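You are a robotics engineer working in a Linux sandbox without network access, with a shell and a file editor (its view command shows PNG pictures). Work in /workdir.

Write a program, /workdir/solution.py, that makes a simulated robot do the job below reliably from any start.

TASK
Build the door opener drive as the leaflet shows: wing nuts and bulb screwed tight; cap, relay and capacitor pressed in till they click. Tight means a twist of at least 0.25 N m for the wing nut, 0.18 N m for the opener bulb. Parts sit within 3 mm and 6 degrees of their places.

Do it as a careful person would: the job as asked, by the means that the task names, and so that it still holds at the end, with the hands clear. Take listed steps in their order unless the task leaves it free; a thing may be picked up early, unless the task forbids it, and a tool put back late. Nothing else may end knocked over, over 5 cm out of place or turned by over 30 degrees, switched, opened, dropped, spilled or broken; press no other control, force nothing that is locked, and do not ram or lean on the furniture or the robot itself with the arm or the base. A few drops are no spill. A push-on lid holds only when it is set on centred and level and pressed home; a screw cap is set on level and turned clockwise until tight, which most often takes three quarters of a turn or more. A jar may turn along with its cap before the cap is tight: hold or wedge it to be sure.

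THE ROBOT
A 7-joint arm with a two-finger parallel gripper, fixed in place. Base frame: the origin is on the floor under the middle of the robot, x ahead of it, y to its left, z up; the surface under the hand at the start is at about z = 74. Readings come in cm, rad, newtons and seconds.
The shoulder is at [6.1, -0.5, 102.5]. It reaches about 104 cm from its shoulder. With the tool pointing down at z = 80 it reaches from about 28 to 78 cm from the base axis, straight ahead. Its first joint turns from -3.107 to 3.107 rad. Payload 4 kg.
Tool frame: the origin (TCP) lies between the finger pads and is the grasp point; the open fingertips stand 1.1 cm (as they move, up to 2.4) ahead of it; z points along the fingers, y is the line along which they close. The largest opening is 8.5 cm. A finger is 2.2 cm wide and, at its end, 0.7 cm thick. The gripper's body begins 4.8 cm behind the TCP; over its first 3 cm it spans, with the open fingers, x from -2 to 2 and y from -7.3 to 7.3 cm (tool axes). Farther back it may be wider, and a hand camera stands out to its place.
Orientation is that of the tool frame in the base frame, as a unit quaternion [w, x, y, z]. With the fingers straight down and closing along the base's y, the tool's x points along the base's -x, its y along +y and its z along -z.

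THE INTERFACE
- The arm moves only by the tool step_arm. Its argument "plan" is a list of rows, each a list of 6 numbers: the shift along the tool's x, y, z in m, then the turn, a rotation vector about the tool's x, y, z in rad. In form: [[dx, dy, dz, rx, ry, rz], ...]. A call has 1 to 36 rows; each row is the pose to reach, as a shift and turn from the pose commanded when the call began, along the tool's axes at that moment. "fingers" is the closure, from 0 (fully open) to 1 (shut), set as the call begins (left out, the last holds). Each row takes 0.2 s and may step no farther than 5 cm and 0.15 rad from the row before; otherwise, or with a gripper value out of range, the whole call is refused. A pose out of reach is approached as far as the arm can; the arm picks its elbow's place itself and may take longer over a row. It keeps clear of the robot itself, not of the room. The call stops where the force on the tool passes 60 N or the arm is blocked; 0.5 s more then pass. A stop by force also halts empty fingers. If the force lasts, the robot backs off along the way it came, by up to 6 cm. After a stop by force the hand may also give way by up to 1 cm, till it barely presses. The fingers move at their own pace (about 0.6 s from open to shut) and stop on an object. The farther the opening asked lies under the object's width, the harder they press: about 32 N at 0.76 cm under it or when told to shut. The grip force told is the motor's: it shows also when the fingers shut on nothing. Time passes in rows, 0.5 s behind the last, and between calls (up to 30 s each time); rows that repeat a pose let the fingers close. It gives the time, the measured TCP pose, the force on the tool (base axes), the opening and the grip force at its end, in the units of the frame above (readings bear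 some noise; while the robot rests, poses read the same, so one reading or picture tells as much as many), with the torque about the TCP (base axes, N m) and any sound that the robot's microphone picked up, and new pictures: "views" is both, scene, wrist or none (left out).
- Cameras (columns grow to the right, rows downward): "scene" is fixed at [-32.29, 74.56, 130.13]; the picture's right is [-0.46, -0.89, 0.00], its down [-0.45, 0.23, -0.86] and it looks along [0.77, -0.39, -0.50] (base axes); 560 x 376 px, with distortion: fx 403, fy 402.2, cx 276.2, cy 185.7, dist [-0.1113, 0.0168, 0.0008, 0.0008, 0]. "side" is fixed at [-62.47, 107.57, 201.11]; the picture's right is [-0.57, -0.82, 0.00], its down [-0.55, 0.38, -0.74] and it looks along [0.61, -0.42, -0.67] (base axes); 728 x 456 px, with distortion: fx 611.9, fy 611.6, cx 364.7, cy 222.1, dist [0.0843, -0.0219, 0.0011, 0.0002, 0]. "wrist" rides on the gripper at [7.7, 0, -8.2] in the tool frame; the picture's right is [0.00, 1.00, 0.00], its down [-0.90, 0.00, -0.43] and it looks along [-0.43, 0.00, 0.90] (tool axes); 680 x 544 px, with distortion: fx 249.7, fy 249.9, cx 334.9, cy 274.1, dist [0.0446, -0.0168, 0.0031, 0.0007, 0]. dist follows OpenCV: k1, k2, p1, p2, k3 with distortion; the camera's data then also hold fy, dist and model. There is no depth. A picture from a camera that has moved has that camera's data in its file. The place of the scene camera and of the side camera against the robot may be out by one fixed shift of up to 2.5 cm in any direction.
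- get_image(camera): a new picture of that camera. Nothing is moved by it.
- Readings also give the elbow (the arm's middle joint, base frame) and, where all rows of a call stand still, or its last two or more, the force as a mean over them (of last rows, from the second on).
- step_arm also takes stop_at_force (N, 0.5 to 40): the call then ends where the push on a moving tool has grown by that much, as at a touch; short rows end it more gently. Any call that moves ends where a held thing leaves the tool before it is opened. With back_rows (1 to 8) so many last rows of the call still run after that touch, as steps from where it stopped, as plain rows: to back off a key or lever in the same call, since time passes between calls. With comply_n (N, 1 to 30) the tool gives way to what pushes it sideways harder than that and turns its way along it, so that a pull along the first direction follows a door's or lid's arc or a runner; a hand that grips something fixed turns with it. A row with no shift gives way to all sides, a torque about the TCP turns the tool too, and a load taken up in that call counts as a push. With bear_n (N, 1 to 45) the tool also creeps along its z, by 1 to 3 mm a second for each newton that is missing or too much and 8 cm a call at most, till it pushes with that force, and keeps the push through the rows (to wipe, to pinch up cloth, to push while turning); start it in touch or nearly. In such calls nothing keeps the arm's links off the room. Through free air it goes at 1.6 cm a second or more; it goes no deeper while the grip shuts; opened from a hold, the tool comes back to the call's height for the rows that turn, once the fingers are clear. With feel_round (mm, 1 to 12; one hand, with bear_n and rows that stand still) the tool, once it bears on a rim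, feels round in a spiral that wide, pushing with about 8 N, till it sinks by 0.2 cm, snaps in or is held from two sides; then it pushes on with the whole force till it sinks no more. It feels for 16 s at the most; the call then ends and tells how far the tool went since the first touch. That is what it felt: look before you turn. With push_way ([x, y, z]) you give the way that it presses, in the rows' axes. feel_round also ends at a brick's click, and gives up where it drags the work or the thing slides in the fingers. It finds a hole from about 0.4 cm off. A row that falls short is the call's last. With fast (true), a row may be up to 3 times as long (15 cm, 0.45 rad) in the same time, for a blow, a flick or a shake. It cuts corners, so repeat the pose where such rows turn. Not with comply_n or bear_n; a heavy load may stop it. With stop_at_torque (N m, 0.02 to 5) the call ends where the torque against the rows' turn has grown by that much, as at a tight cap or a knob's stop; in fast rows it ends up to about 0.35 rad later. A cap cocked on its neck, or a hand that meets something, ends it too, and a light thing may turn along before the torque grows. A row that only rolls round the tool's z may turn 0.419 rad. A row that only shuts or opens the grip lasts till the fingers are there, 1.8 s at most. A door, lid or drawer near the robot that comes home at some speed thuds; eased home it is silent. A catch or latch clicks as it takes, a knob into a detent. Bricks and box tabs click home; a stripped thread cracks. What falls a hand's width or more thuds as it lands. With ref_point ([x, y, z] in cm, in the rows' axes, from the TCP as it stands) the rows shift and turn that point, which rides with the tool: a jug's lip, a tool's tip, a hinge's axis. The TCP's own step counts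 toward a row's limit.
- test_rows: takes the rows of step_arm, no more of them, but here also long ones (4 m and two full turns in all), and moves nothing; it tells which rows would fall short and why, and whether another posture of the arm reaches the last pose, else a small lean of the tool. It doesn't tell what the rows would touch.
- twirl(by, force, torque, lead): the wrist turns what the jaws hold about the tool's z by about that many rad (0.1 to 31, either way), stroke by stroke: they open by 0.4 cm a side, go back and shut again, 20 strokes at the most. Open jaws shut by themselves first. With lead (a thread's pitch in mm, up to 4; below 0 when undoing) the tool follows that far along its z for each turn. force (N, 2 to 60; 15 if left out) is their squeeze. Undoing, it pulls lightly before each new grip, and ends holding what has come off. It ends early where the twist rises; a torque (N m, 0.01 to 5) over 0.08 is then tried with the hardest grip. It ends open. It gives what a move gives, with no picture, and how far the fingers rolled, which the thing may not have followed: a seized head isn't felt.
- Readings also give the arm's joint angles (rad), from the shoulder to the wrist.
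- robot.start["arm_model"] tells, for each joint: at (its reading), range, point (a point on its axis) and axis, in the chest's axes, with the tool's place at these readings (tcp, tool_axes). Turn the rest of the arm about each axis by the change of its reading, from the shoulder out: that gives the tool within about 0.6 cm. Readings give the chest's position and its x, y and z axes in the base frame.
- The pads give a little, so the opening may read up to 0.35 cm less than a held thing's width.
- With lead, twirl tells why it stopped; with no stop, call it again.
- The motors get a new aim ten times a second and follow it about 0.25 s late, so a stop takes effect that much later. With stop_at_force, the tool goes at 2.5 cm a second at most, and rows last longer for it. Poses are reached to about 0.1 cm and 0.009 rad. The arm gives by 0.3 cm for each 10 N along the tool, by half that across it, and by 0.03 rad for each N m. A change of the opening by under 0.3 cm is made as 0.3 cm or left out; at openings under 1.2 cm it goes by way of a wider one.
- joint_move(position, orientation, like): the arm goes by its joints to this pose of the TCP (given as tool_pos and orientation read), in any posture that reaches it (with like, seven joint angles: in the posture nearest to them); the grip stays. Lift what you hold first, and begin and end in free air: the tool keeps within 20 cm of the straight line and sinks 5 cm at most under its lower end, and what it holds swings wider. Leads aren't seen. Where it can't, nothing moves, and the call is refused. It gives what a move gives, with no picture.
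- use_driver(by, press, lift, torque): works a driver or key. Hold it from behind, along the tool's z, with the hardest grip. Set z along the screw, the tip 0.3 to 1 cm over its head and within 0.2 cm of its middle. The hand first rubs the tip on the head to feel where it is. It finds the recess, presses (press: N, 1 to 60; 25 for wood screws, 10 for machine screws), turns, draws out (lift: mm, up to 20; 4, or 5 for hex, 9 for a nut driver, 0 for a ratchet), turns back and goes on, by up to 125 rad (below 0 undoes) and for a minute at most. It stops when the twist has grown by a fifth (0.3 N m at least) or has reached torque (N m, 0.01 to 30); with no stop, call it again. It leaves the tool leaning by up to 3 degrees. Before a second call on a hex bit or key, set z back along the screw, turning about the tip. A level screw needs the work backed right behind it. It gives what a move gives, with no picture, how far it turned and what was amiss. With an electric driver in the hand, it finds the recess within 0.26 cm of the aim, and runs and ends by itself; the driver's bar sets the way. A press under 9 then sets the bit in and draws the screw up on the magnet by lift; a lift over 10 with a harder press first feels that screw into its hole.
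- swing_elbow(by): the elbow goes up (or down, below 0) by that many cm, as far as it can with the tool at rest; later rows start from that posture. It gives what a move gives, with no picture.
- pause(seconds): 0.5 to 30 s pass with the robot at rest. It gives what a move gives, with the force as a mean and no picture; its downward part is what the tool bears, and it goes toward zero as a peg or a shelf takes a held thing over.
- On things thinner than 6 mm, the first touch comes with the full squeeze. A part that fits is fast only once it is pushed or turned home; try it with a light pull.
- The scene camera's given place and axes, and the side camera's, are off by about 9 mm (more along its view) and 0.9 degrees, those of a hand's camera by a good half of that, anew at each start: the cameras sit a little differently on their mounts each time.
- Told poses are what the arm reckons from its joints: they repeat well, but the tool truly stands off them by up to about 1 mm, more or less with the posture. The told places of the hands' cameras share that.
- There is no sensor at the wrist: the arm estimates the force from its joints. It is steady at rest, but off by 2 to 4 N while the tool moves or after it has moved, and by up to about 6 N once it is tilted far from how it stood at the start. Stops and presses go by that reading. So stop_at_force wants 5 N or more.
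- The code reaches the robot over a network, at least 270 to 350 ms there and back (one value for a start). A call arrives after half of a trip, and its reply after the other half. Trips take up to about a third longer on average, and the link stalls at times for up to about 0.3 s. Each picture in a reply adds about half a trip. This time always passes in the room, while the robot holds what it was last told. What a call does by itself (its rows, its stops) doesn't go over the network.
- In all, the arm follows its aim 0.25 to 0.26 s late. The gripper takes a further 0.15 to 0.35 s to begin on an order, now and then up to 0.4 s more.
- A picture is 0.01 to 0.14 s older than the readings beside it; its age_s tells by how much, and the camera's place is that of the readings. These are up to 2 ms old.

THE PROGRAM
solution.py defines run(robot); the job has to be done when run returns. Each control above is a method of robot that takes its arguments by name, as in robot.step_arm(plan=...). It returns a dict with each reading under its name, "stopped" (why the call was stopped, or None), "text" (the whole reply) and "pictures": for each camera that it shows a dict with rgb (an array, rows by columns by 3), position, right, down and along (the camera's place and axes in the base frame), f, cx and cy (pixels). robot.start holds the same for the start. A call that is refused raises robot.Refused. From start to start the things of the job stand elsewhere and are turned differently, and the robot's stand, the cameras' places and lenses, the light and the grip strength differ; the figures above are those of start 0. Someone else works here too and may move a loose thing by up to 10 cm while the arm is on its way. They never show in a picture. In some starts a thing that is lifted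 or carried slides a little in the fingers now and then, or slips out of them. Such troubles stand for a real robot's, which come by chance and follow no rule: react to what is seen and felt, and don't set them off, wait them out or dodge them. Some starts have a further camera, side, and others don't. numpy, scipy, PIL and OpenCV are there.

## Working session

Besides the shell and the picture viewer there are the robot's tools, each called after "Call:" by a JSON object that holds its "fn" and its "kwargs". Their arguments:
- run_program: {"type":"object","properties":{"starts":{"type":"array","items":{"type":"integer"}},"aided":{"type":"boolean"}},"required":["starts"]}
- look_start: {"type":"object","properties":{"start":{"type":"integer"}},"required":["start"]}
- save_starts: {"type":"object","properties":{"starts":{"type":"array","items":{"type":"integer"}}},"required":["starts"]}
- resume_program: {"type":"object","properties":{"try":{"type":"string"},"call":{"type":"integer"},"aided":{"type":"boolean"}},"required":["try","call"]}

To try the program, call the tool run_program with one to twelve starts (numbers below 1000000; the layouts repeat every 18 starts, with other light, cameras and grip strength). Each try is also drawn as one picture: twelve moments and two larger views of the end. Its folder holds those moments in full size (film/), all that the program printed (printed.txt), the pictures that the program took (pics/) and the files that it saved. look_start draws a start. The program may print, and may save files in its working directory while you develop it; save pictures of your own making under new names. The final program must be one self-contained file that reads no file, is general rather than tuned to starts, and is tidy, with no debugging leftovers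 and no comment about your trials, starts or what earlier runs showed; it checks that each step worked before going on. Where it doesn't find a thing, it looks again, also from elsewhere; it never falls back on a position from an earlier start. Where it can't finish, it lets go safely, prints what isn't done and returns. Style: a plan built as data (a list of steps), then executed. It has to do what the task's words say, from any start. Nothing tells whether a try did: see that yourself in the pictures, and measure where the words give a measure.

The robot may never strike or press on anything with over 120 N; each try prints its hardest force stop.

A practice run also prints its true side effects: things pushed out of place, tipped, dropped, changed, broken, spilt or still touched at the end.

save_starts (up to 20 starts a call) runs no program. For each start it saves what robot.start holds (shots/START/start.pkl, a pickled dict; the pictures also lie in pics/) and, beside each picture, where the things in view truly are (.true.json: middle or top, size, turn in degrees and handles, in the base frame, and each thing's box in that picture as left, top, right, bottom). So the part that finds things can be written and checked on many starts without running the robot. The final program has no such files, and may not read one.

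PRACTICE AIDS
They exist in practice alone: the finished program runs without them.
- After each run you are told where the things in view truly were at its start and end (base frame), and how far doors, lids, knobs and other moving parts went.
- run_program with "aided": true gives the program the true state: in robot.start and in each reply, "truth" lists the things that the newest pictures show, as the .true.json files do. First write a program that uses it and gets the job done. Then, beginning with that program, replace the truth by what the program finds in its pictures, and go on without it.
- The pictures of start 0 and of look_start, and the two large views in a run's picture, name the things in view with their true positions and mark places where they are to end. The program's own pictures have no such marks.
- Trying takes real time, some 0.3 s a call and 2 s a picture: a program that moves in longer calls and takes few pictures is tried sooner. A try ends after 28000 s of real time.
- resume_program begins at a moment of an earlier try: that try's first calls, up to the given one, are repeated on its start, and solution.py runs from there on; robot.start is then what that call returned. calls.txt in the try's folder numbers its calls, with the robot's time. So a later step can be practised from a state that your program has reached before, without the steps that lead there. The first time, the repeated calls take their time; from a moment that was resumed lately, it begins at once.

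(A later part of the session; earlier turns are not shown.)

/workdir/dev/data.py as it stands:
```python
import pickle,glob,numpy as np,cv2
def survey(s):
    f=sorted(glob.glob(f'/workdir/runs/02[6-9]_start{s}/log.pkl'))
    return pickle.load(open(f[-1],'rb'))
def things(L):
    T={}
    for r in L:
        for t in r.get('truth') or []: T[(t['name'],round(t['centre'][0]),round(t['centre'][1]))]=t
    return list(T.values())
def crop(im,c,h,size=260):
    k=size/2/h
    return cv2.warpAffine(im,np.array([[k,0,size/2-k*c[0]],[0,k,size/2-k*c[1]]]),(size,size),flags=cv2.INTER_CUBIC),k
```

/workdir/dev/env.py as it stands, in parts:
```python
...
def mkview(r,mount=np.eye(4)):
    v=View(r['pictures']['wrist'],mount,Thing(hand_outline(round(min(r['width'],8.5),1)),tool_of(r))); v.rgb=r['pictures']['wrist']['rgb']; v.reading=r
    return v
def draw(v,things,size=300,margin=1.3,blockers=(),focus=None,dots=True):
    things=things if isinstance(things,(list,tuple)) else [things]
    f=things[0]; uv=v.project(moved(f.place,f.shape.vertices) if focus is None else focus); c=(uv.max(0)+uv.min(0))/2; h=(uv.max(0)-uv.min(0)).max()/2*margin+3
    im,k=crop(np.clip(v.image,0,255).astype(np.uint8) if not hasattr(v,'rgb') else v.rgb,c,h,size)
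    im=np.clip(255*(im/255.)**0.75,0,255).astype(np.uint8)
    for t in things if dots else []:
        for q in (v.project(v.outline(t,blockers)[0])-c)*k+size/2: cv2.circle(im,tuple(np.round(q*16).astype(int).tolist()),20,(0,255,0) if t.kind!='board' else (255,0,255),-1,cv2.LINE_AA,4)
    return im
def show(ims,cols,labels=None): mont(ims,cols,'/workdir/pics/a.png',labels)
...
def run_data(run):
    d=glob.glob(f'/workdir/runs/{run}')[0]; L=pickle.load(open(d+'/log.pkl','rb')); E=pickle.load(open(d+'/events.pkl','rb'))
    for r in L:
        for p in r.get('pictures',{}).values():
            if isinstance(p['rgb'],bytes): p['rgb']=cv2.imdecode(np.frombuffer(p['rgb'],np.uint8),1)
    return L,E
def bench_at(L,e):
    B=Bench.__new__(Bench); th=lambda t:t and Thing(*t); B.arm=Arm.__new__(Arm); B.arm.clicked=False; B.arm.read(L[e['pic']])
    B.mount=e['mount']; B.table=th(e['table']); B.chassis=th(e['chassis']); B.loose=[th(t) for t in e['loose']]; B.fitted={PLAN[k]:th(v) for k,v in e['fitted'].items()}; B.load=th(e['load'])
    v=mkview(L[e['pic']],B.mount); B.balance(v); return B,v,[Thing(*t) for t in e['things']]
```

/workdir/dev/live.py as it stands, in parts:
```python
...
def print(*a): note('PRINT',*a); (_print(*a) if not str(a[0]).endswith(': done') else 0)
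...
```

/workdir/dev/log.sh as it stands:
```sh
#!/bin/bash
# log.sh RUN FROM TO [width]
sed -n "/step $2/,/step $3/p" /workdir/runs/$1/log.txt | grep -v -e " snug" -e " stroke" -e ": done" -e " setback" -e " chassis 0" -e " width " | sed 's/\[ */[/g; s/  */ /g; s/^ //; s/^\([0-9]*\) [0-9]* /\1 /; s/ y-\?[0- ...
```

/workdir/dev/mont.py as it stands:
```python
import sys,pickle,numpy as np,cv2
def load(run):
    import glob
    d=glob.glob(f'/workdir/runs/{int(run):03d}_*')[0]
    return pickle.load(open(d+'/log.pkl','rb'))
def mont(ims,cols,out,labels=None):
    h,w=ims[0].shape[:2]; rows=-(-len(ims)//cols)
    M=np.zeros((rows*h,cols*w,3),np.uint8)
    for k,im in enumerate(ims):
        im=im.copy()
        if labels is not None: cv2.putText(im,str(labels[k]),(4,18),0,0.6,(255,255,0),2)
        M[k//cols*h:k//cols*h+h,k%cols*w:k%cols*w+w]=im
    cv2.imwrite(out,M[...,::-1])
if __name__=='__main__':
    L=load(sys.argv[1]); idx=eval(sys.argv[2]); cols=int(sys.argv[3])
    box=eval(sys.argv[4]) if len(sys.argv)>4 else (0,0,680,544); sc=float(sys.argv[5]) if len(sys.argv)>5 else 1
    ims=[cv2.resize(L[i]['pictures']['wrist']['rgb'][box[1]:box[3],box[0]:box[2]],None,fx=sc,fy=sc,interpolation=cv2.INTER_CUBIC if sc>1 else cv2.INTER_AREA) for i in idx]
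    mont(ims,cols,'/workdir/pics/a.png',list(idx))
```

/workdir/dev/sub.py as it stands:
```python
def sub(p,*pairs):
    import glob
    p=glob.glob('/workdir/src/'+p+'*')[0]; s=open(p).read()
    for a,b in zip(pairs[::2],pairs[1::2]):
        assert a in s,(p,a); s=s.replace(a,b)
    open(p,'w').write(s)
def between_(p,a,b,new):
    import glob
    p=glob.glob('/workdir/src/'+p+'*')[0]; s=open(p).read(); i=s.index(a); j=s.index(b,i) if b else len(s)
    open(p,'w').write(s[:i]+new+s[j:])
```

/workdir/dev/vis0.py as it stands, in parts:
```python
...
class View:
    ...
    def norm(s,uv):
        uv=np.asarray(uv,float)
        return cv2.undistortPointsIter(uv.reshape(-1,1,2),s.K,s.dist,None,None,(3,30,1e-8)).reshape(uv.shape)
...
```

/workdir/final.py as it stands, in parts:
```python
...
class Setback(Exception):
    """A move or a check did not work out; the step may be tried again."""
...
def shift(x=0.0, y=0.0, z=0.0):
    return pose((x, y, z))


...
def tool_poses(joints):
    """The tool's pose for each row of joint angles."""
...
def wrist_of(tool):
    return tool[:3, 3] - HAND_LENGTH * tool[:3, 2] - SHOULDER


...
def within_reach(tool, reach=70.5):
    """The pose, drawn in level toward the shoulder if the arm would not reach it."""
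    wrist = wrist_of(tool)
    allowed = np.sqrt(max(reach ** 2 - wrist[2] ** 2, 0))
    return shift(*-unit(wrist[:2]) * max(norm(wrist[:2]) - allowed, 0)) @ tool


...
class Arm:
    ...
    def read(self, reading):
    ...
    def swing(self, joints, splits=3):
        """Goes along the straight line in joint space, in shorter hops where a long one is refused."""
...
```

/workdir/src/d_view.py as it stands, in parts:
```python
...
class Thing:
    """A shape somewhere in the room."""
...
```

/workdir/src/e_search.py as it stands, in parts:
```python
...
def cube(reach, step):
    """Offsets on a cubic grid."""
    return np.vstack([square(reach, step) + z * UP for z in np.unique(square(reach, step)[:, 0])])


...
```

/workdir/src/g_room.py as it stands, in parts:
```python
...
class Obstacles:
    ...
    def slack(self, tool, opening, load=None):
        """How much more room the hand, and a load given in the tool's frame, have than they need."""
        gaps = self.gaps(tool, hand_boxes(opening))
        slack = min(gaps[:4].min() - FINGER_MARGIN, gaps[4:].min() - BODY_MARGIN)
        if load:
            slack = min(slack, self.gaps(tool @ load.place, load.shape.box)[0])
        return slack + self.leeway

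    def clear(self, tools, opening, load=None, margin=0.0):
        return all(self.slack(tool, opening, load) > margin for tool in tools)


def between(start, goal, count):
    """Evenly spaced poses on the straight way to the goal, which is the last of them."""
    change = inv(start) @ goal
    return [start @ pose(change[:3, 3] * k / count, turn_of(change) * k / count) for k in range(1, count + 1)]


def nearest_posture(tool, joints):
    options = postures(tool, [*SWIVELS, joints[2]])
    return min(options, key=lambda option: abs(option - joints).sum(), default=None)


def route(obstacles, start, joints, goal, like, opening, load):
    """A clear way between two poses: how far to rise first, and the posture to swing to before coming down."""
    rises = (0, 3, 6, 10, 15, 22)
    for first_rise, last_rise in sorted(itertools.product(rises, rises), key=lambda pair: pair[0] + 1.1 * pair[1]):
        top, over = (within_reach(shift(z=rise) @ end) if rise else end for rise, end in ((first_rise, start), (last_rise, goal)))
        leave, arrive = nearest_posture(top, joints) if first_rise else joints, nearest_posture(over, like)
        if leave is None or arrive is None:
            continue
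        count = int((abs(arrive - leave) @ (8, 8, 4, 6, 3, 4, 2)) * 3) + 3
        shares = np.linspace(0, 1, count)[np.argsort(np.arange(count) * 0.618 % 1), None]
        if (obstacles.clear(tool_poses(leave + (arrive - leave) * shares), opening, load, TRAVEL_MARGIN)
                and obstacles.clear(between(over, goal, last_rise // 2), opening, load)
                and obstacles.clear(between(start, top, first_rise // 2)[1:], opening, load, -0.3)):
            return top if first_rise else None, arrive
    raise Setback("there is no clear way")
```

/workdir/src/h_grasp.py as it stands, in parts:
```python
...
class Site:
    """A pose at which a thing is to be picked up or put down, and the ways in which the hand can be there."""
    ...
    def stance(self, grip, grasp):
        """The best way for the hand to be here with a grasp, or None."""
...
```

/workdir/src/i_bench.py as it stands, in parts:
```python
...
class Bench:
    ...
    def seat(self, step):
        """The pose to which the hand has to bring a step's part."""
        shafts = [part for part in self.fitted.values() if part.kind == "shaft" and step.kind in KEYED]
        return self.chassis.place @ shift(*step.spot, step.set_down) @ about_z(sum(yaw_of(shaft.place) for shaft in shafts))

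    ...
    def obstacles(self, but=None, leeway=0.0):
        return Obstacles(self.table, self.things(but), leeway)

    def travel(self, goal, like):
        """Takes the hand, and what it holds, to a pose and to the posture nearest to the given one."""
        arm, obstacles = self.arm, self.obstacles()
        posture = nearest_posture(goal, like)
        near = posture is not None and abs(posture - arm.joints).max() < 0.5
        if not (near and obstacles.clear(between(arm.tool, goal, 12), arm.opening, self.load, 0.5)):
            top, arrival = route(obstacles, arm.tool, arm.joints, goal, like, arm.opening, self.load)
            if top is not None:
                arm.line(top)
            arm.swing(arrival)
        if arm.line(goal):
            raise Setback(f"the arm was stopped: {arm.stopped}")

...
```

```bash
cd /workdir; cat src/a_geometry.py src/b_hand.py
```

```text
"""Builds the door opener drive in the order of its leaflet.

The wrist camera is calibrated on the chassis, and every thing is found by matching a model of its
shape and colours to the pictures. PLAN lists the steps; each one is carried out, checked by sight
and by feel, and tried again where the check fails.

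Lengths are in cm, angles in rad, and poses are 4 x 4 matrices in the robot's base frame.
"""
import itertools
import re
from contextlib import suppress
from dataclasses import dataclass, replace
from functools import cache, cached_property
from math import cos, pi, radians, sin
from operator import itemgetter

import cv2
import numpy as np
from numpy.linalg import inv, norm
from scipy.spatial import cKDTree
from scipy.spatial.transform import Rotation

TABLE_HEIGHT = 74.0
UP = np.array([0.0, 0.0, 1.0])
first = itemgetter(0)


class Setback(Exception):
    """A move or a check did not work out; the step may be tried again."""


# ---------------------------------------------------------------------------------------- geometry

def unit(vectors):
    return vectors / np.maximum(norm(vectors, axis=-1, keepdims=True), 1e-12)


def wrap(angle, period=2 * pi):
    return (angle + period / 2) % period - period / 2


def pose(at=(0, 0, 0), turn=(0, 0, 0)):
    """The pose with the given origin and rotation vector."""
    result = np.eye(4)
    result[:3, :3] = cv2.Rodrigues(np.array(turn, float))[0]
    result[:3, 3] = at
    return result


def shift(x=0.0, y=0.0, z=0.0):
    return pose((x, y, z))


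def about_x(angle):
    return pose(turn=(angle, 0, 0))


def about_y(angle):
    return pose(turn=(0, angle, 0))


def about_z(angle):
    return pose(turn=(0, 0, angle))


def frame(at, z_axis, y_hint):
    """The pose at a point whose z is given and whose y lies as near to the hint as it can."""
    z_axis = unit(np.array(z_axis, float))
    x_axis = unit(np.cross(y_hint, z_axis))
    result = np.eye(4)
    result[:3] = np.column_stack([x_axis, np.cross(z_axis, x_axis), z_axis, at])
    return result


def moved(place, points):
    return np.asarray(points, float) @ place[:3, :3].T + place[:3, 3]


def turn_of(place):
    return Rotation.from_matrix(place[:3, :3]).as_rotvec()


def yaw_of(place):
    return np.arctan2(place[1, 0], place[0, 0])


def tilt_of(place):
    return np.arccos(np.clip(place[2, 2], -1, 1))


def heading(angle):
    return np.array([cos(angle), sin(angle), 0.0])


def distance(one, other):
    return norm(one[:3, 3] - other[:3, 3])


def spun_like(place, other, folds=0):
    """The pose spun about its z, freely or by whole folds of a turn, to come nearest to the other."""
    change = inv(place) @ other
    angle = np.arctan2(change[1, 0] - change[0, 1], change[0, 0] + change[1, 1])
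    return place @ about_z(angle - wrap(angle, 2 * pi / folds) if folds else angle)


def circle(count):
    return np.arange(count) * 2 * pi / count


# ------------------------------------------------------------------------- the arm's and hand's build

SHOULDER = np.array([6.0, 0.0, 102.5])
UPPER_ARM, FOREARM, HAND_LENGTH = 42.08, 31.43, 30.95
LOWEST_JOINTS = np.array([-2.6, -2.15, -3.0, 0.3, -3.0, -2.0, -3.0])
HIGHEST_JOINTS = np.array([1.7, 2.15, 3.0, 2.48, 3.0, 2.0, 3.0])
SWIVELS = np.array([0.0, -0.4, 0.4, -0.8, 0.8, -1.2, 1.2])
FULL_OPENING = 8.5


def spins(axis, angles):
    """Rotation matrices about the y (1) or z (2) axis, one for each angle."""
    one, other = (axis + 1) % 3, (axis + 2) % 3
    result = np.zeros((len(angles), 3, 3))
    result[:, axis, axis] = 1
    result[:, one, one] = result[:, other, other] = np.cos(angles)
    result[:, other, one] = np.sin(angles)
    result[:, one, other] = -np.sin(angles)
    return result


def tool_poses(joints):
    """The tool's pose for each row of joint angles."""
    q = np.atleast_2d(joints).T
    upper = spins(2, q[0]) @ spins(1, q[1])
    fore = upper @ spins(2, -q[2]) @ spins(1, q[3])
    hand = fore @ spins(2, -q[4]) @ spins(1, q[5]) @ spins(2, pi - q[6])
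    result = np.tile(np.eye(4), (len(hand), 1, 1))
    result[:, :3, :3] = hand
    result[:, :3, 3] = (SHOULDER + UPPER_ARM * upper[:, :, 2] + FOREARM * fore[:, :, 2]
                        + HAND_LENGTH * hand[:, :, 2])
    return result


def wrist_of(tool):
    return tool[:3, 3] - HAND_LENGTH * tool[:3, 2] - SHOULDER


def postures(tool, swivels=SWIVELS):
    """The sets of joint angles that reach a pose: several elbow swivels, both wrist flips."""
    wrist = wrist_of(tool)
    bend = (wrist @ wrist - UPPER_ARM ** 2 - FOREARM ** 2) / (2 * UPPER_ARM * FOREARM)
    if abs(bend) > 1:
        return np.zeros((0, 7))
    q3 = np.array(swivels, float)
    q4 = np.full_like(q3, np.arccos(bend))
    ahead, aside = FOREARM * np.sin(q4) * np.cos(q3), -FOREARM * np.sin(q4) * np.sin(q3)
    along = UPPER_ARM + FOREARM * bend
    span = np.hypot(ahead, along)
    dip = np.arccos(np.clip(wrist[2] / span, -1, 1))
    q2 = dip - np.arctan2(ahead, along)
    q1 = np.arctan2(wrist[1], wrist[0]) - np.arctan2(aside, span * np.sin(dip))
    fore = spins(2, q1) @ spins(1, q2) @ spins(2, -q3) @ spins(1, q4)
    rest = fore.transpose(0, 2, 1) @ tool[:3, :3]
    q5 = -np.arctan2(rest[:, 1, 2], rest[:, 0, 2])
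    q6 = np.arccos(np.clip(rest[:, 2, 2], -1, 1))
    q7 = pi - np.arctan2(rest[:, 2, 1], -rest[:, 2, 0])
    found = wrap(np.vstack([np.column_stack([q1, q2, q3, q4, q5, q6, q7]),
                            np.column_stack([q1, q2, q3, q4, q5 + pi, -q6, q7 + pi])]))
    return found[((found > LOWEST_JOINTS) & (found < HIGHEST_JOINTS)).all(axis=1)]


def strain(joints):
    """How awkward each posture is: elbow swung out, wrist flipped or straight, joints near their ends."""
    q = np.atleast_2d(joints)
    spare = np.minimum(q - LOWEST_JOINTS, HIGHEST_JOINTS - q)
    return (0.8 * abs(q[:, 2]) + 0.3 * abs(q[:, 4]) + 4 * np.maximum(0.3 - spare, 0).sum(axis=1)
            + 3 * np.maximum(0.35 - abs(q[:, 5]), 0))


def within_reach(tool, reach=70.5):
    """The pose, drawn in level toward the shoulder if the arm would not reach it."""
    wrist = wrist_of(tool)
    allowed = np.sqrt(max(reach ** 2 - wrist[2] ** 2, 0))
    return shift(*-unit(wrist[:2]) * max(norm(wrist[:2]) - allowed, 0)) @ tool


def fingertip(opening):
    """How far the fingertips stand ahead of the TCP."""
    return np.sqrt(5.6 ** 2 - (opening / 2 - 0.6) ** 2) - 3.147


def hand_boxes(opening):
    """Boxes (low corner, high corner) round the hand in the tool frame; the first six are fingers."""
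    tip, half = fingertip(opening), opening / 2
    boxes = []
    for wide, thick, back, front in ((1.1, 0.75, 2.0, 0.0), (1.1, 1.45, 4.0, 2.0), (1.6, 3.1, 5.9, 4.0)):
        boxes.append([(-wide, half, tip - back), (wide, half + thick, tip - front)])
        boxes.append([(-wide, -half - thick, tip - back), (wide, -half, tip - front)])
    links = max(6.4, half + 3.1)
    boxes += [[(-2.0, 1.0, -4.8), (2.0, links, tip - 5.9)], [(-2.0, -links, -4.8), (2.0, -1.0, tip - 5.9)],
              [(-2.0, -links, -9.5), (2.0, links, -4.8)],
              [(-5.4, -3.3, -35.0), (5.4, 3.3, -8.0)], [(-3.3, -5.4, -35.0), (3.3, 5.4, -8.0)],
              [(5.0, -2.5, -12.0), (10.2, 2.5, -6.6)], [(0.0, -4.7, -21.0), (8.5, 4.7, -14.0)]]
    return np.array(boxes)


def corners(boxes):
    picks = np.array(list(itertools.product((0, 1), repeat=3)))
    return boxes[:, picks, np.arange(3)]


def box_gaps(boxes, points):
    """For each box, its distance from the nearest point; below zero where a point is inside."""
    if not len(points):
        return np.full(len(boxes), np.inf)
    beyond = abs(points.T[None] - boxes.mean(axis=1)[:, :, None]) - np.diff(boxes, axis=1)[:, 0, :, None] / 2
    outside = np.sqrt((np.maximum(beyond, 0) ** 2).sum(axis=1))
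    return (outside + np.minimum(beyond.max(axis=1), 0)).min(axis=1)
```

```bash
cd /workdir; dev/log.sh 036_start6 board bulb 170; grep -n "step board" -A0 runs/036_start6/log.txt; echo; dev/log.sh 036_start0 relay XXX 170 | head -60
```

```text
436 step board
445 inspect board 0.90 <[77.66 10.41 74.78] tilt95.0 yaw-169 err[-0.04 0.01 -0.02] t95> pic142 [0.89 0.9 0.65 0.52 0.24 0.85]
448 sight board 0.91 <[77.68 10.39 74.77] tilt95.0 yaw-169 err[-0.02 -0.01 -0.03] t95> pic143
448 carry w6.97 7>7 c2.0 open8.5/8.5 seat=False
466 inspect board 0.90 <[49.5 7.75 74.78] tilt95.5 yaw-45 err[-0.1 0.05 -0.02] t95> pic146 [0.9 0.9 0.65 0.53 0.2 0.85]
471 sight board 0.88 <[49.5 7.74 74.77] tilt95.3 yaw-45 err[-0.1 0.04 -0.03] t95> pic147
471 carry w6.05 88>8 c8.8 open8.1/8.1 seat=True
476 PRINT board: there is no clear way
477 PRINT board: there is no clear way
478 PRINT board: there is no clear way
479 PRINT board: there is no clear way
480 PRINT board: there is no clear way
481 FAILED board the board has failed 5 times
485 step bulb
85: 436   1228 step board

707 step relay
711 sight relay 0.88 <[52.45 6.69 75.47] tilt0.0 yaw75 err[-0.05 0.09 -0.03] t0> pic183
711 carry w2.78 0>0 c0.1 open4.8/4.8 seat=True
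719 load 0.58 <[31.62 42.07 78.8 ] tilt0.7 yaw-134 err[-0.08 -0.03 -0. ] t0> pic184 [-0.08 -0.05 0.03] [-0.2 -0.6 -0.7]
720 DROP hover [-0.1 -0.31 3.03]
722 PRINT relay: test drop
735 find at seat 0.18 <[31.51 41.88 77.33] tilt13.5 yaw-47 err[-2.39 -2.02 0.53] t129> pic187 [0.17 0.18] [-0.32 -0.37 0.89]
743 find relay 0.66 <[33.82 43.89 76.7 ] tilt47.9 yaw45 err[-0.08 -0.01 -0.1 ] t129> [0.41 0.66]
754 inspect relay 0.64 <[33.85 43.89 76.7 ] tilt47.9 yaw44 err[-0.05 -0.01 -0.1 ] t129> pic193 [0.64 0.37 0.4 0.63]
759 sight relay 0.59 <[33.85 43.87 76.7 ] tilt47.9 yaw44 err[-0.05 -0.03 -0.1 ] t129> pic194
759 carry w2.78 40>8 c3.2 open4.8/4.8 seat=True
768 load 0.53 <[31.66 42.01 78.82] tilt2.1 yaw-135 err[-0.14 -0.09 -0.08] t177> pic195 [-0.08 0. 0.09] [0.2 2.1 0.2]
770 lowered 0.70 STOP [0. -0.2 1.1] False
771 >> stopped in row 4: it sank and bears again, or is held from two sides; the commanded pose is now the measured one
771 felt -0.06 [-0.08 -0.2 ] stopped in row 4: it sank and bears again, or is held from two sides; the commanded pose is now the measured one
772 lowered -0.07 None [-0.4 -0.3 5. ] False
773 lowered 0.80 STOP [-0.7 -0.8 1.5] False
776 fitted relay 0.76 <[31.73 41.99 76.41] tilt1.4 yaw-135 err[-0.07 -0.01 -0.09] t180> pic196 [0.06 0.02 -0.06]
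781 lowered 1.07 None [-1.9 -5.8 24.6] False
784 fitted relay 0.69 <[31.76 41.98 76.4 ] tilt1.6 yaw-135 err[-0.04 -0.02 -0.1 ] t180> pic197 [0.07 0.01 -0.08]
784 PRINT relay: the relay has not clicked
789 lowered 1.07 None [-1.9 -4.4 26.2] False
792 fitted relay 0.71 <[31.74 41.96 76.37] tilt1.3 yaw-135 err[-0.06 -0.04 -0.13] t180> pic198 [0.06 0. -0.11]
792 PRINT relay: the relay has not clicked
797 lowered 1.09 None [-2. -6.3 24.9] False
800 fitted relay 0.70 <[31.78 41.97 76.34] tilt1.2 yaw-135 err[-0.02 -0.03 -0.16] t180> pic199 [0.08 0. -0.14]
800 PRINT relay: the relay has not clicked
805 lowered 1.12 None [-3.9 -6.4 28. ] False
808 fitted relay 0.71 <[31.75 41.98 76.29] tilt0.9 yaw-135 err[-0.05 -0.02 -0.21] t180> pic200 [0.08 0.01 -0.18]
808 PRINT relay: the relay has not clicked
809 FAILED relay the relay has failed 5 times
```

```bash
cd /workdir; sed -n 470,486p runs/036_start6/trace.txt | cut -c1-220; cat > /tmp/t.py <<'E'
exec(open('/workdir/dev/env.py').read())
L,E=run_data('036_start0')
ims=[]
for k in (183,188,189,190,191,192,193,194,195,196):
    v=mkview(L[k],E[-1]['mount']); c=[t for t in L[k]['truth'] if 'relay' in t['name']]
    if not c: continue
    t=Thing('relay',shift(*np.array(c[0]['centre'])-(0,0,1.47)))
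    ims.append(draw(v,t,260,1.6,dots=False))
show(ims,5)
E
python /tmp/t.py
```

```text
470 step_arm 1 {} [0.0, 0.0, -0.0, -0.1, -0.3, 0.0] -> [43.21, 1.17, 80.63] F[1.2, -1.5, 7.9] w8.08 q[-0.97, 1.42, -0.04, 2.24, 1.7, -1.42, 0.42] 
471 step_arm 1 {} [-0.0, 0.0, -0.0, -0.0, 0.0, 0.0] -> [43.21, 1.18, 80.64] F[1.4, -1.3, 7.9] w8.08 q[-0.97, 1.42, -0.04, 2.24, 1.7, -1.42, 0.42] 
472 step_arm 1 {'fingers': 0.05} [-0.0, 0.0, 0.0, -0.0, 0.0, 0.0] -> [43.21, 1.18, 80.63] F[1.2, -1.2, 7.9] w8.08 q[-0.97, 1.42, -0.04, 2.24, 1.7, -1.42, 0.42] 
473 step_arm 1 {} [0.0, -0.0, 0.0, -0.1, -0.5, 0.0] -> [43.22, 1.19, 80.77] F[1.4, -1.2, 7.4] w8.08 q[-0.97, 1.4, -0.04, 2.25, 1.69, -1.41, 0.41] 
474 step_arm 14 {'stop_at_force': 10} [-4.5, 0.4, 4.7, -0.1, 0.9, 0.0] -> [46.4, 4.51, 75.98] F[0.9, -2.3, 9.0] w8.08 q[-0.88, 1.55, -0.12, 2.15, 1.57, -1.4, 0.46] 
475 step_arm 1 {'fingers': 1.0} [-0.0, -0.0, -0.0, 0.0, 0.0, -0.0] -> [46.38, 4.49, 75.98] F[0.9, -2.3, 9.0] w6.0 q[-0.88, 1.55, -0.12, 2.15, 1.57, -1.4, 0.46] 
476 step_arm 6 {} [6.0, -0.6, -0.2, -0.0, -0.0, -0.0] -> [46.36, 4.48, 81.99] F[1.9, -1.2, 4.9] w6.0 q[-0.88, 1.4, -0.13, 2.28, 1.55, -1.4, 0.44] 
477 step_arm 1 {'fingers': 1.0} [0.0, -0.0, -0.0, 0.0, 0.0, -0.0] -> [46.36, 4.49, 81.95] F[1.9, -1.1, 4.8] w6.0 q[-0.88, 1.4, -0.13, 2.28, 1.55, -1.4, 0.44] 
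478 step_arm 1 {'fingers': 1.0} [-0.0, 0.0, 0.0, 0.0, 0.0, 0.0] -> [46.36, 4.49, 81.95] F[2.2, -1.2, 5.0] w6.0 q[-0.88, 1.4, -0.13, 2.28, 1.55, -1.4, 0.44] 
479 step_arm 1 {'fingers': 1.0} [-0.0, 0.0, 0.0, -0.0, -0.0, -0.0] -> [46.36, 4.49, 81.95] F[2.1, -1.0, 4.9] w6.0 q[-0.88, 1.4, -0.13, 2.28, 1.55, -1.4, 0.44] 
480 step_arm 1 {'fingers': 1.0} [-0.0, 0.0, 0.0, -0.0, -0.0, -0.0] -> [46.36, 4.49, 81.95] F[2.0, -1.1, 4.9] w6.0 q[-0.88, 1.4, -0.13, 2.28, 1.55, -1.4, 0.44] 
481 step_arm 1 {'fingers': 1.0} [-0.0, 0.0, 0.0, -0.0, -0.0, -0.0] -> [46.36, 4.49, 81.95] F[2.2, -1.1, 5.0] w6.0 q[-0.88, 1.4, -0.13, 2.28, 1.55, -1.4, 0.44] 
482 step_arm 20 {'stop_at_force': 8} [-7.9, 0.7, 0.3, -0.0, -0.0, -0.0] -> [46.4, 4.46, 75.96] F[2.3, 0.3, 9.0] w6.0 q[-0.87, 1.56, -0.11, 2.15, 1.57, -1.41, 0.47] stopped in row 18: the force on the tool changed by as m
483 step_arm 1 {'fingers': 0.15} [-0.0, -0.0, 0.0, 0.0, 0.0, 0.0] -> [46.38, 4.46, 75.91] F[2.1, 0.4, 7.2] w7.2 q[-0.87, 1.56, -0.11, 2.15, 1.57, -1.41, 0.47] 
484 step_arm 6 {} [4.6, -0.4, -4.6, 0.0, -0.1, 0.1] -> [43.18, 1.29, 80.64] F[1.6, -1.4, 6.4] w7.2 q[-0.97, 1.43, -0.04, 2.25, 1.69, -1.42, 0.43] 
485 step_arm 11 {} [21.3, -2.0, -0.6, 0.0, 0.0, 0.0] -> [43.27, 1.34, 102.07] F[1.3, -0.9, 5.4] w7.2 q[-0.99, 0.7, -0.08, 2.48, 1.71, -1.48, -0.06] 
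486 joint_move 0 {'position': [58.29, 11.45, 88.86]}  -> [58.33, 11.39, 88.9] F[-0.6, -2.2, 1.9] w7.2 q[0.33, 0.49, 0.05, 1.85, 0.3, 0.45, -2.61] 
```

View /workdir/pics/a.png

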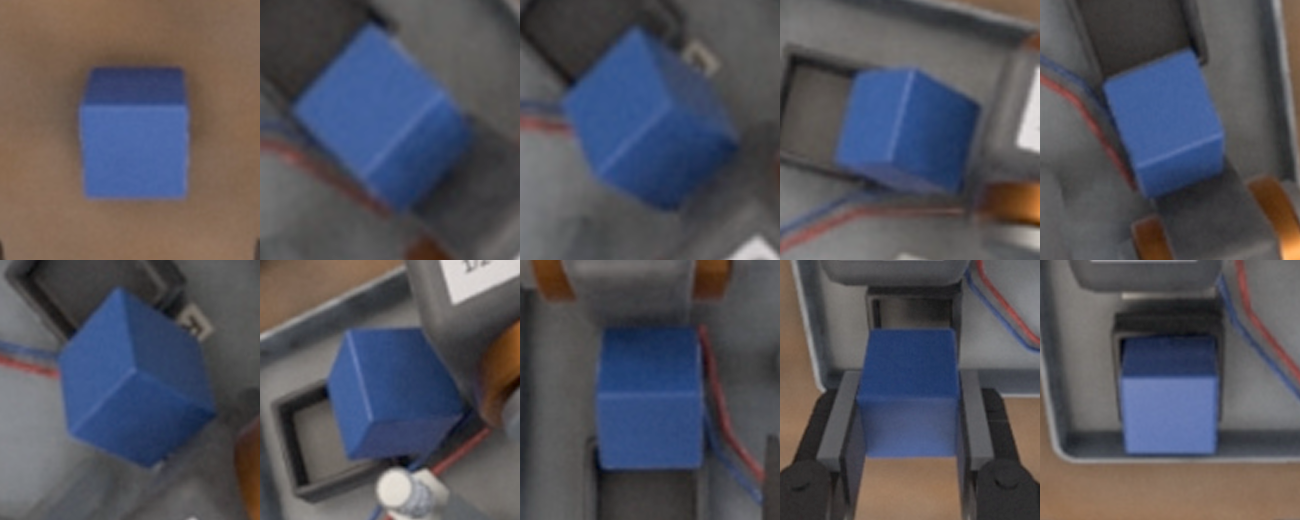

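```bash
cd /workdir; cat > /tmp/t.py <<'E'
exec(open('/workdir/dev/env.py').read())
L,E=run_data('036_start6')
e=[e for e in E if e['tag']=='sight' and e['n']==471][0]
B,v,T=bench_at(L,e); part=T[0]; B.loose=[t for t in B.loose if t.kind!='board']
q=np.array([-0.88, 1.4, -0.13, 2.28, 1.55, -1.4, 0.44]); start=tool_poses(q)[0]
load=Thing('board',inv(shift(z=-6)@start)@part.place); ob=B.obstacles(); step=PLAN[10]
st=Site('board',B.seat(step),B.obstacles(leeway=0.05),18,6).stance(KINDS['board'].grips[0],inv(load.place))
goal=shift(z=5.5)@st.tool; print(st.joints, goal[:3,3], norm(wrist_of(start)))
rises=(0,3,6,10,15,22)
for a in rises:
  for b in rises:
    top,over=(within_reach(shift(z=r)@en) if r else en for r,en in ((a,start),(b,goal)))
    leave,arrive=nearest_posture(top,q) if a else q,nearest_posture(over,st.joints)
    if leave is None or arrive is None: print(a,b,'none',leave is None,norm(wrist_of(top))); continue
    sh=np.linspace(0,1,20)[:,None]; s=[ob.slack(t,6,load) for t in tool_poses(leave+(arrive-leave)*sh)]
    print(a,b,round(min(s),1),np.argmin(s),ob.clear(between(over,goal,b//2),6,load),ob.clear(between(start,top,a//2)[1:],6,load,-0.3))
E
python /tmp/t.py
```

```text
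[ 0.853  1.04   0.     0.878  0.001  1.346 -0.07 ] [46.845 46.731 87.888] 32.18651806162257
0 0 -19.5 11 True True
0 3 -18.8 10 True True
0 6 -19.2 10 True True
0 10 -17.9 10 True True
0 15 -16.4 9 True True
0 22 -15.3 9 True True
3 0 -19.1 10 True True
3 3 -18.4 10 True True
3 6 -17.9 10 True True
3 10 -17.2 9 True True
3 15 -16.2 9 True True
3 22 -13.9 8 True True
6 0 -17.9 10 True True
6 3 -17.5 9 True True
6 6 -16.9 9 True True
6 10 -16.3 9 True True
6 15 -15.2 8 True True
6 22 -13.2 8 True True
10 0 -15.5 9 True True
10 3 -15.2 8 True True
10 6 -14.8 8 True True
10 10 -14.0 8 True True
10 15 -13.0 7 True True
10 22 -11.5 7 True True
15 0 -9.9 8 True True
15 3 -9.3 8 True True
15 6 -8.6 7 True True
15 10 -8.0 7 True True
15 15 -6.7 7 True True
15 22 -5.3 6 True True
22 0 none True 25.614894756787972
22 3 none True 25.614894756787972
22 6 none True 25.614894756787972
22 10 none True 25.614894756787972
22 15 none True 25.614894756787972
22 22 none True 25.614894756787972
```

```bash
cd /workdir; cp -r src dev/src_036; cat dev/sub.py; cat > /tmp/e.py <<'E'
exec(open('/workdir/dev/sub.py').read())
between_('g_room','def route(',None,'''def sweep(leave, arrive):
    """Tool poses on the straight way between two postures, in an order that samples all of it early."""
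    count = int((abs(arrive - leave) @ (8, 8, 4, 6, 3, 4, 2)) * 3) + 3
    shares = np.linspace(0, 1, count)[np.argsort(np.arange(count) * 0.618 % 1), None]
    return tool_poses(leave + (arrive - leave) * shares)


def route(obstacles, start, joints, goal, like, opening, load):
    """A clear way between two poses: how far to rise first, and the postures to swing through before coming down.

    Where no straight swing is clear, the upper arm is raised halfway.
    """
    rises = sorted(itertools.product((0, 3, 6, 10, 15, 22), repeat=2), key=lambda pair: pair[0] + 1.1 * pair[1])
    for hump, (first_rise, last_rise) in itertools.product((0, 0.4, 0.8, 1.2), rises):
        top = within_reach(shift(z=first_rise) @ start) if first_rise else start
        over = within_reach(shift(z=last_rise) @ goal) if last_rise else goal
        leave, arrive = nearest_posture(top, joints) if first_rise else joints, nearest_posture(over, like)
        if leave is None or arrive is None:
            continue
        way = [(leave + arrive) / 2 - hump * np.eye(7)[1], arrive] if hump else [arrive]
        if (all(obstacles.clear(sweep(*leg), opening, load, TRAVEL_MARGIN) for leg in zip([leave, *way], way))
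                and obstacles.clear(between(over, goal, last_rise // 2), opening, load)
                and obstacles.clear(between(start, top, first_rise // 2)[1:], opening, load, -0.3)):
            return top if first_rise else None, way
    raise Setback("there is no clear way")
''')
sub('i_bench','''top, arrival = route(''','''top, way = route(''','''            arm.swing(arrival)
''','''            for joints in way:
                arm.swing(joints)
''')
E
python /tmp/e.py; cat >> /tmp/t.py <<'E'
t=time.time(); print(route(ob,start,q,goal,st.joints,6,load),time.time()-t)
E
python /tmp/t.py | tail -6; dev/log.sh 036_start4 board XXX 170 | head -70
```

```text
def sub(p,*pairs):
    import glob
    p=glob.glob('/workdir/src/'+p+'*')[0]; s=open(p).read()
    for a,b in zip(pairs[::2],pairs[1::2]):
        assert a in s,(p,a); s=s.replace(a,b)
    open(p,'w').write(s)
def between_(p,a,b,new):
    import glob
    p=glob.glob('/workdir/src/'+p+'*')[0]; s=open(p).read(); i=s.index(a); j=s.index(b,i) if b else len(s)
    open(p,'w').write(s[:i]+new+s[j:])
22 15 none True 25.614894756787972
22 22 none True 25.614894756787972
(array([[ 0.088,  0.7  ,  0.709, 46.454],
       [-0.047, -0.708,  0.705,  4.268],
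       [ 0.995, -0.095, -0.029, 96.958],
       [ 0.   ,  0.   ,  0.   ,  1.   ]]), [array([-0.002,  0.53 , -0.065,  1.53 ,  0.764,  0.147,  0.044]), array([ 0.853,  0.944,  0.   ,  0.581,  0.001,  1.739, -0.069])]) 0.37703371047973633
455 step board
464 inspect board 0.89 <[63.57 7.26 74.77] tilt95.6 yaw-54 err[0.07 0.06 -0.03] t95> pic144 [0.89 0.89 0.65 0.49 0.19 0.84]
468 sight board 0.88 <[63.56 7.24 74.77] tilt95.5 yaw-55 err[0.06 0.04 -0.03] t95> pic145
468 carry w6.97 6>6 c1.2 open8.5/8.5 seat=False
486 inspect board 0.90 <[56.89 0.71 74.76] tilt95.7 yaw-45 err[0.09 0.11 -0.04] t95> pic148 [0.9 0.9 0.65 0.52 0.19 0.85]
490 sight board 0.88 <[56.86 0.75 74.77] tilt95.4 yaw-45 err[0.06 0.15 -0.03] t95> pic149
490 carry w6.05 88>8 c8.8 open8.1/8.1 seat=True
496 REFUSED joint_move it found no way there; nothing moved
500 load 0.82 <[45.74 45.89 83.34] tilt0.1 yaw-45 err[0.04 -0.01 -0.06] t0> pic150 [0.11 -0.03 0. ] [0. -0.1 0. ]
501 DROP hover [-1.66 -1.08 6.53]
503 PRINT board: test drop
514 find at seat 0.13 <[45.64 45.73 77.95] tilt1.0 yaw-45 err[2.54 0.93 0.85] t37> pic153 [0.13 0.11] [0.02 -0.16 0.04]
522 find board 0.72 <[43.12 44.87 77.03] tilt36.5 yaw-41 err[0.02 0.07 -0.07] t37> [0.38 0.72 0.72 0.72]
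531 inspect board 0.73 <[43.14 44.86 77.02] tilt36.6 yaw-41 err[0.04 0.06 -0.08] t37> pic159 [0.73 0.38 0.27 0.35 0.23 0.68]
536 sight board 0.73 <[43.1 44.89 77.02] tilt36.7 yaw-41 err[0. 0.09 -0.08] t37> pic160
536 carry w6.05 22>15 c3.1 open6.8/8.1 seat=True
543 >> the held thing left the tool; the commanded pose is now the measured one
543 PRINT board: the part has slipped out of the fingers
554 find at seat 0.12 <[45.71 45.76 80.37] tilt1.0 yaw-45 err[0.81 2.26 2.57] t144> pic163 [0.12 0.08] [0.1 -0.02 2.47]
562 find board 0.57 <[44.59 43.12 77.29] tilt142.8 yaw144 err[-0.31 -0.38 -0.51] t144> [0.3 0.23 0.57 0.55 0.26]
571 inspect board 0.54 <[44.6 43.11 77.36] tilt143.3 yaw144 err[-0.3 -0.39 -0.44] t144> pic169 [0.54 0.27 0.18 0.24 0.17 0.51]
571 PRINT board: there is no way to grasp the board
572 PRINT board: there is no way to grasp the board
573 PRINT board: there is no way to grasp the board
574 FAILED board the board has failed 5 times
575 step bulb
584 inspect bulb 0.84 <[51.22 14.04 75.96] tilt80.0 yaw-103 err[0.02 0.04 0.06] t80> pic172 [0.84 0.84 0.78]
589 sight bulb 0.90 <[51.21 14.1 75.96] tilt80.0 yaw-103 err[0.01 0.1 0.06] t80> pic173
589 carry w4.5 35>45 c5.3 open6.5/6.5 seat=True
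595 REFUSED joint_move it found no way there; nothing moved
595 REFUSED joint_move it found no way there; nothing moved
600 load 0.65 <[52.64 36.17 83.26] tilt0.6 yaw-63 err[0.04 0.07 0.06] t0> pic174 [0.06 0.07 0.01] [2. 0. 2.5]
601 DROP hover [-0.43 -0.27 3.01]
603 PRINT bulb: test drop
614 find at seat 0.70 <[52.03 35.45 80.47] tilt1.1 yaw-44 err[0.13 0.15 -0.03] t0> pic177 [0.42 0.7 ] [-0.02 -0.67 -0.03]
618 sight bulb 0.81 <[52.01 35.47 80.47] tilt1.1 yaw-39 err[0.11 0.17 -0.03] t0> pic178
618 carry w4.5 1>0 c0.1 open6.5/6.5 seat=True
626 load 0.58 <[52.6 36.04 83.32] tilt0.3 yaw1 err[0. 0.04 0.02] t0> pic179 [-0.04 0.13 -0.02] [-0.2 0.1 -1. ]
631 PRINT bulb: the chassis has been moved
635 load 0.63 <[51.97 35.21 83.25] tilt0.4 yaw-17 err[0.07 0.11 -0.05] t0> pic182 [-0.02 0.06 0.04] [0.1 0.4 0.1]
637 lowered -0.05 None [-3.7 -0.9 7.2] False
668 fitted bulb 0.75 <[51.94 35.26 79.4 ] tilt0.1 yaw151 err[0.04 0.06 -0. ] t0> pic183 [-0.01 -0.01 -0. ]
668 RECOVERED true[0. -0.1 -1.1]t0
668 step capacitor
677 inspect capacitor 0.69 <[73.71 13. 75.69] tilt90.0 yaw76 err[0.11 0.1 -0.01] t90> pic186 [0.69 0.69 0.19 0.24 0.61]
681 sight capacitor 0.18 <[71.4 12.81 75.69] tilt90.0 yaw113 err[5.1 1.91 -0.01] t90> pic187
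681 PRINT capacitor: the capacitor is not where it was thought to be
689 find capacitor 0.75 <[66.36 11.01 75.69] tilt90.0 yaw113 err[0.06 0.11 -0.01] t90> [0.75]
698 inspect capacitor 0.72 <[66.33 11.01 75.69] tilt90.0 yaw112 err[0.03 0.11 -0.01] t90> pic193 [0.72 0.72 0.18 0.25 0.65]
702 sight capacitor 0.72 <[66.29 11. 75.69] tilt90.0 yaw112 err[-0.01 0.1 -0.01] t90> pic194
702 carry w3.4 0>0 c0.1 open5.4/5.4 seat=False
721 inspect capacitor 0.71 <[61.95 -1.15 75.69] tilt90.0 yaw-60 err[0.05 0.05 -0.01] t90> pic197 [0.69 0.71 0.17 0.21 0.64]
725 sight capacitor 0.74 <[61.95 -1.13 75.69] tilt90.0 yaw-59 err[0.05 0.07 -0.01] t90> pic198
725 carry w3.4 60>30 c5.5 open5.4/5.4 seat=True
731 REFUSED joint_move it found no way there; nothing moved
735 load 0.59 <[44.68 28.95 81.39] tilt0.8 yaw-107 err[0.08 0.05 -0.01] t1> pic199 [0.03 -0. -0.05] [0.1 -0.6 0.3]
736 DROP hover [0.19 0.29 4.29]
738 PRINT capacitor: test drop
749 find at seat 0.26 <[44.57 28.51 79.31] tilt14.2 yaw-54 err[-0.03 0.41 0.51] t16> pic202 [0.14 0.26] [-0.33 0.16 1.81]
757 find capacitor 0.45 <[44.96 28.04 78.66] tilt13.9 yaw-8 err[0.36 -0.06 -0.14] t16> [0.33 0.1 0.08 0.45]
766 inspect capacitor 0.53 <[44.67 28.13 78.66] tilt13.9 yaw17 err[0.07 0.03 -0.14] t16> pic208 [0.53 0.25 0.25 0.22 0.48]
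770 sight capacitor 0.61 <[44.68 28.2 78.66] tilt13.9 yaw17 err[0.08 0.1 -0.14] t16> pic209
770 carry w3.4 6>7 c0.7 open5.4/5.4 seat=True
778 load 0.52 <[44.56 29. 81.31] tilt2.0 yaw-136 err[0.06 0.1 -0.09] t2> pic210 [0.1 -0.05 0.02] [-0.6 -1.9 -0.6]
780 lowered -0.10 None [-3.5 -1.1 3.1] False
781 >> heard: snap
781 lowered 0.71 STOP [-3.1 -0.8 -1.5] True
784 fitted capacitor 0.74 <[44.62 28.96 77.42] tilt1.2 yaw-137 err[0.12 0.16 -0.08] t0> pic211 [0. 0.09 -0.08]
784 RECOVERED true[0. -0.2 -0.1]t0
784 step relay
```

```bash
cd /workdir; cat /tmp/v.py; cat > /tmp/t.py <<'E'
exec(open('/workdir/dev/env.py').read())
L,E=run_data('036_start4')
e=[e for e in E if e['tag']=='inspect' and e['n']==571][0]
B,v,T=bench_at(L,e); part=T[0]
ims=[]
for k in (158,159,160,167,168,169):
    v=mkview(L[k],B.mount)
    ims.append(draw(v,[part,B.chassis] if k>160 else [Thing(*[e for e in E if e['n']==536][0]['things'][0]),B.chassis],440,1.8))
show(ims,3)
E
python /tmp/t.py; sed -n 540,544p runs/036_start4/trace.txt | cut -c1-200
```

```text
exec(open('/workdir/dev/env.py').read())
ims=[];lab=[]; size=int(sys.argv[1]); margin=float(sys.argv[2]); cols=int(sys.argv[3])
for arg in sys.argv[4:]:
    run,pics=arg.split(':'); L,E=run_data(run)
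    for p in map(int,pics.split(',')):
        es=[e for e in E if e['pic']==p and e['things'] and e['tag'] in('sight','load','fitted','find')]
        if not es: ims.append(cv2.resize(L[p]['pictures']['wrist']['rgb'][:,68:612],(size,size),interpolation=cv2.INTER_AREA)); lab.append(p); continue
        B,v,T=bench_at(L,es[-1]); ims.append(draw(v,T[0],size,margin)); lab.append(p)
show(ims,cols,lab)
540 step_arm 1 {'fingers': 1.0} [-0.0, -0.0, 0.0, 0.0, -0.0, -0.0] -> [41.7, 43.3, 81.19] F[-2.5, 1.7, 2.5] w5.99 q[0.88, 0.67, 0.0, 1.84, 0.01, 0.24, -0.03] 
541 step_arm 5 {} [2.2, -0.0, -5.6, -0.0, 0.0, 0.0] -> [41.72, 43.35, 87.15] F[-1.6, 0.0, 1.0] w5.99 q[0.88, 0.56, 0.0, 1.79, 0.01, 0.4, -0.03] 
542 step_arm 1 {} [1.1, -0.0, -2.8, -0.0, 0.0, 0.0] -> [41.67, 43.28, 90.11] F[-2.3, 2.1, -1.7] w5.99 q[0.88, 0.51, 0.0, 1.76, 0.01, 0.49, -0.03] 
543 joint_move 0 {'position': [46.24, 46.38, 88.0]}  -> [46.59, 47.11, 87.94] F[-1.4, 0.5, -0.8] w3.19 q[0.86, 1.0, 0.02, 0.77, -0.02, 1.5, -0.06] the held thing left the tool; the commanded pose is n
544 step_arm 1 {'fingers': 1.0} [0.0, 0.0, 0.0, 0.0, 0.0, 0.0] -> [46.61, 47.12, 88.08] F[-0.9, 0.0, 0.5] w0.0 q[0.86, 1.0, 0.02, 0.77, -0.02, 1.5, -0.05] 
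```

View /workdir/pics/a.png

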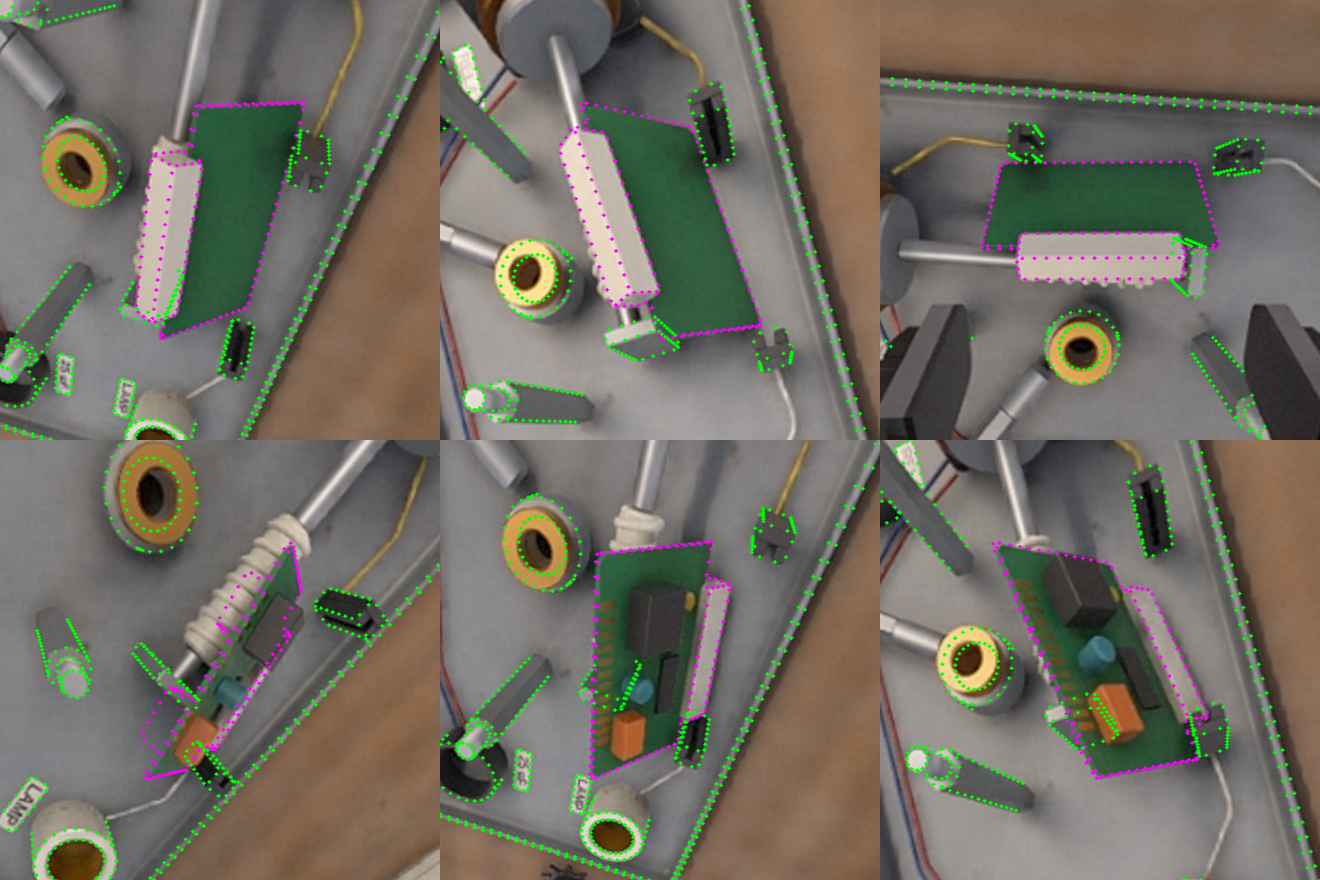

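```bash
cd /workdir; cat > /tmp/t.py <<'E'
exec(open('/workdir/dev/env.py').read())
ims=[];lab=[]
for run,ks in (('036_start0',(36,38,40)),('036_start3',(35,37,39)),('036_start4',(32,34,36)),('036_start6',(24,26,28))):
  L,E=run_data(run)
  for k in ks:
    v=mkview(L[k],E[-1]['mount']); c=[t for t in L[k]['truth'] if t['name']=='drive shaft']
    if not c: continue
    t=Thing('shaft',shift(*np.array(c[0]['centre'])-(0,0,6)))
    ims.append(draw(v,t,330,1.2,dots=False,focus=np.array(c[0]['centre'])+cube(4,4))); lab.append(f"{k} {c[0]['tilt']}")
show(ims,3,lab); print(c)
E
python /tmp/t.py
```

```text
[{'name': 'drive shaft', 'centre': [36.6, 38.9, 80.3], 'size': [1.3, 1.3, 11.9], 'yaw': 141.0, 'tilt': 0, 'foot_top_z': [74.4, 86.3]}]
```

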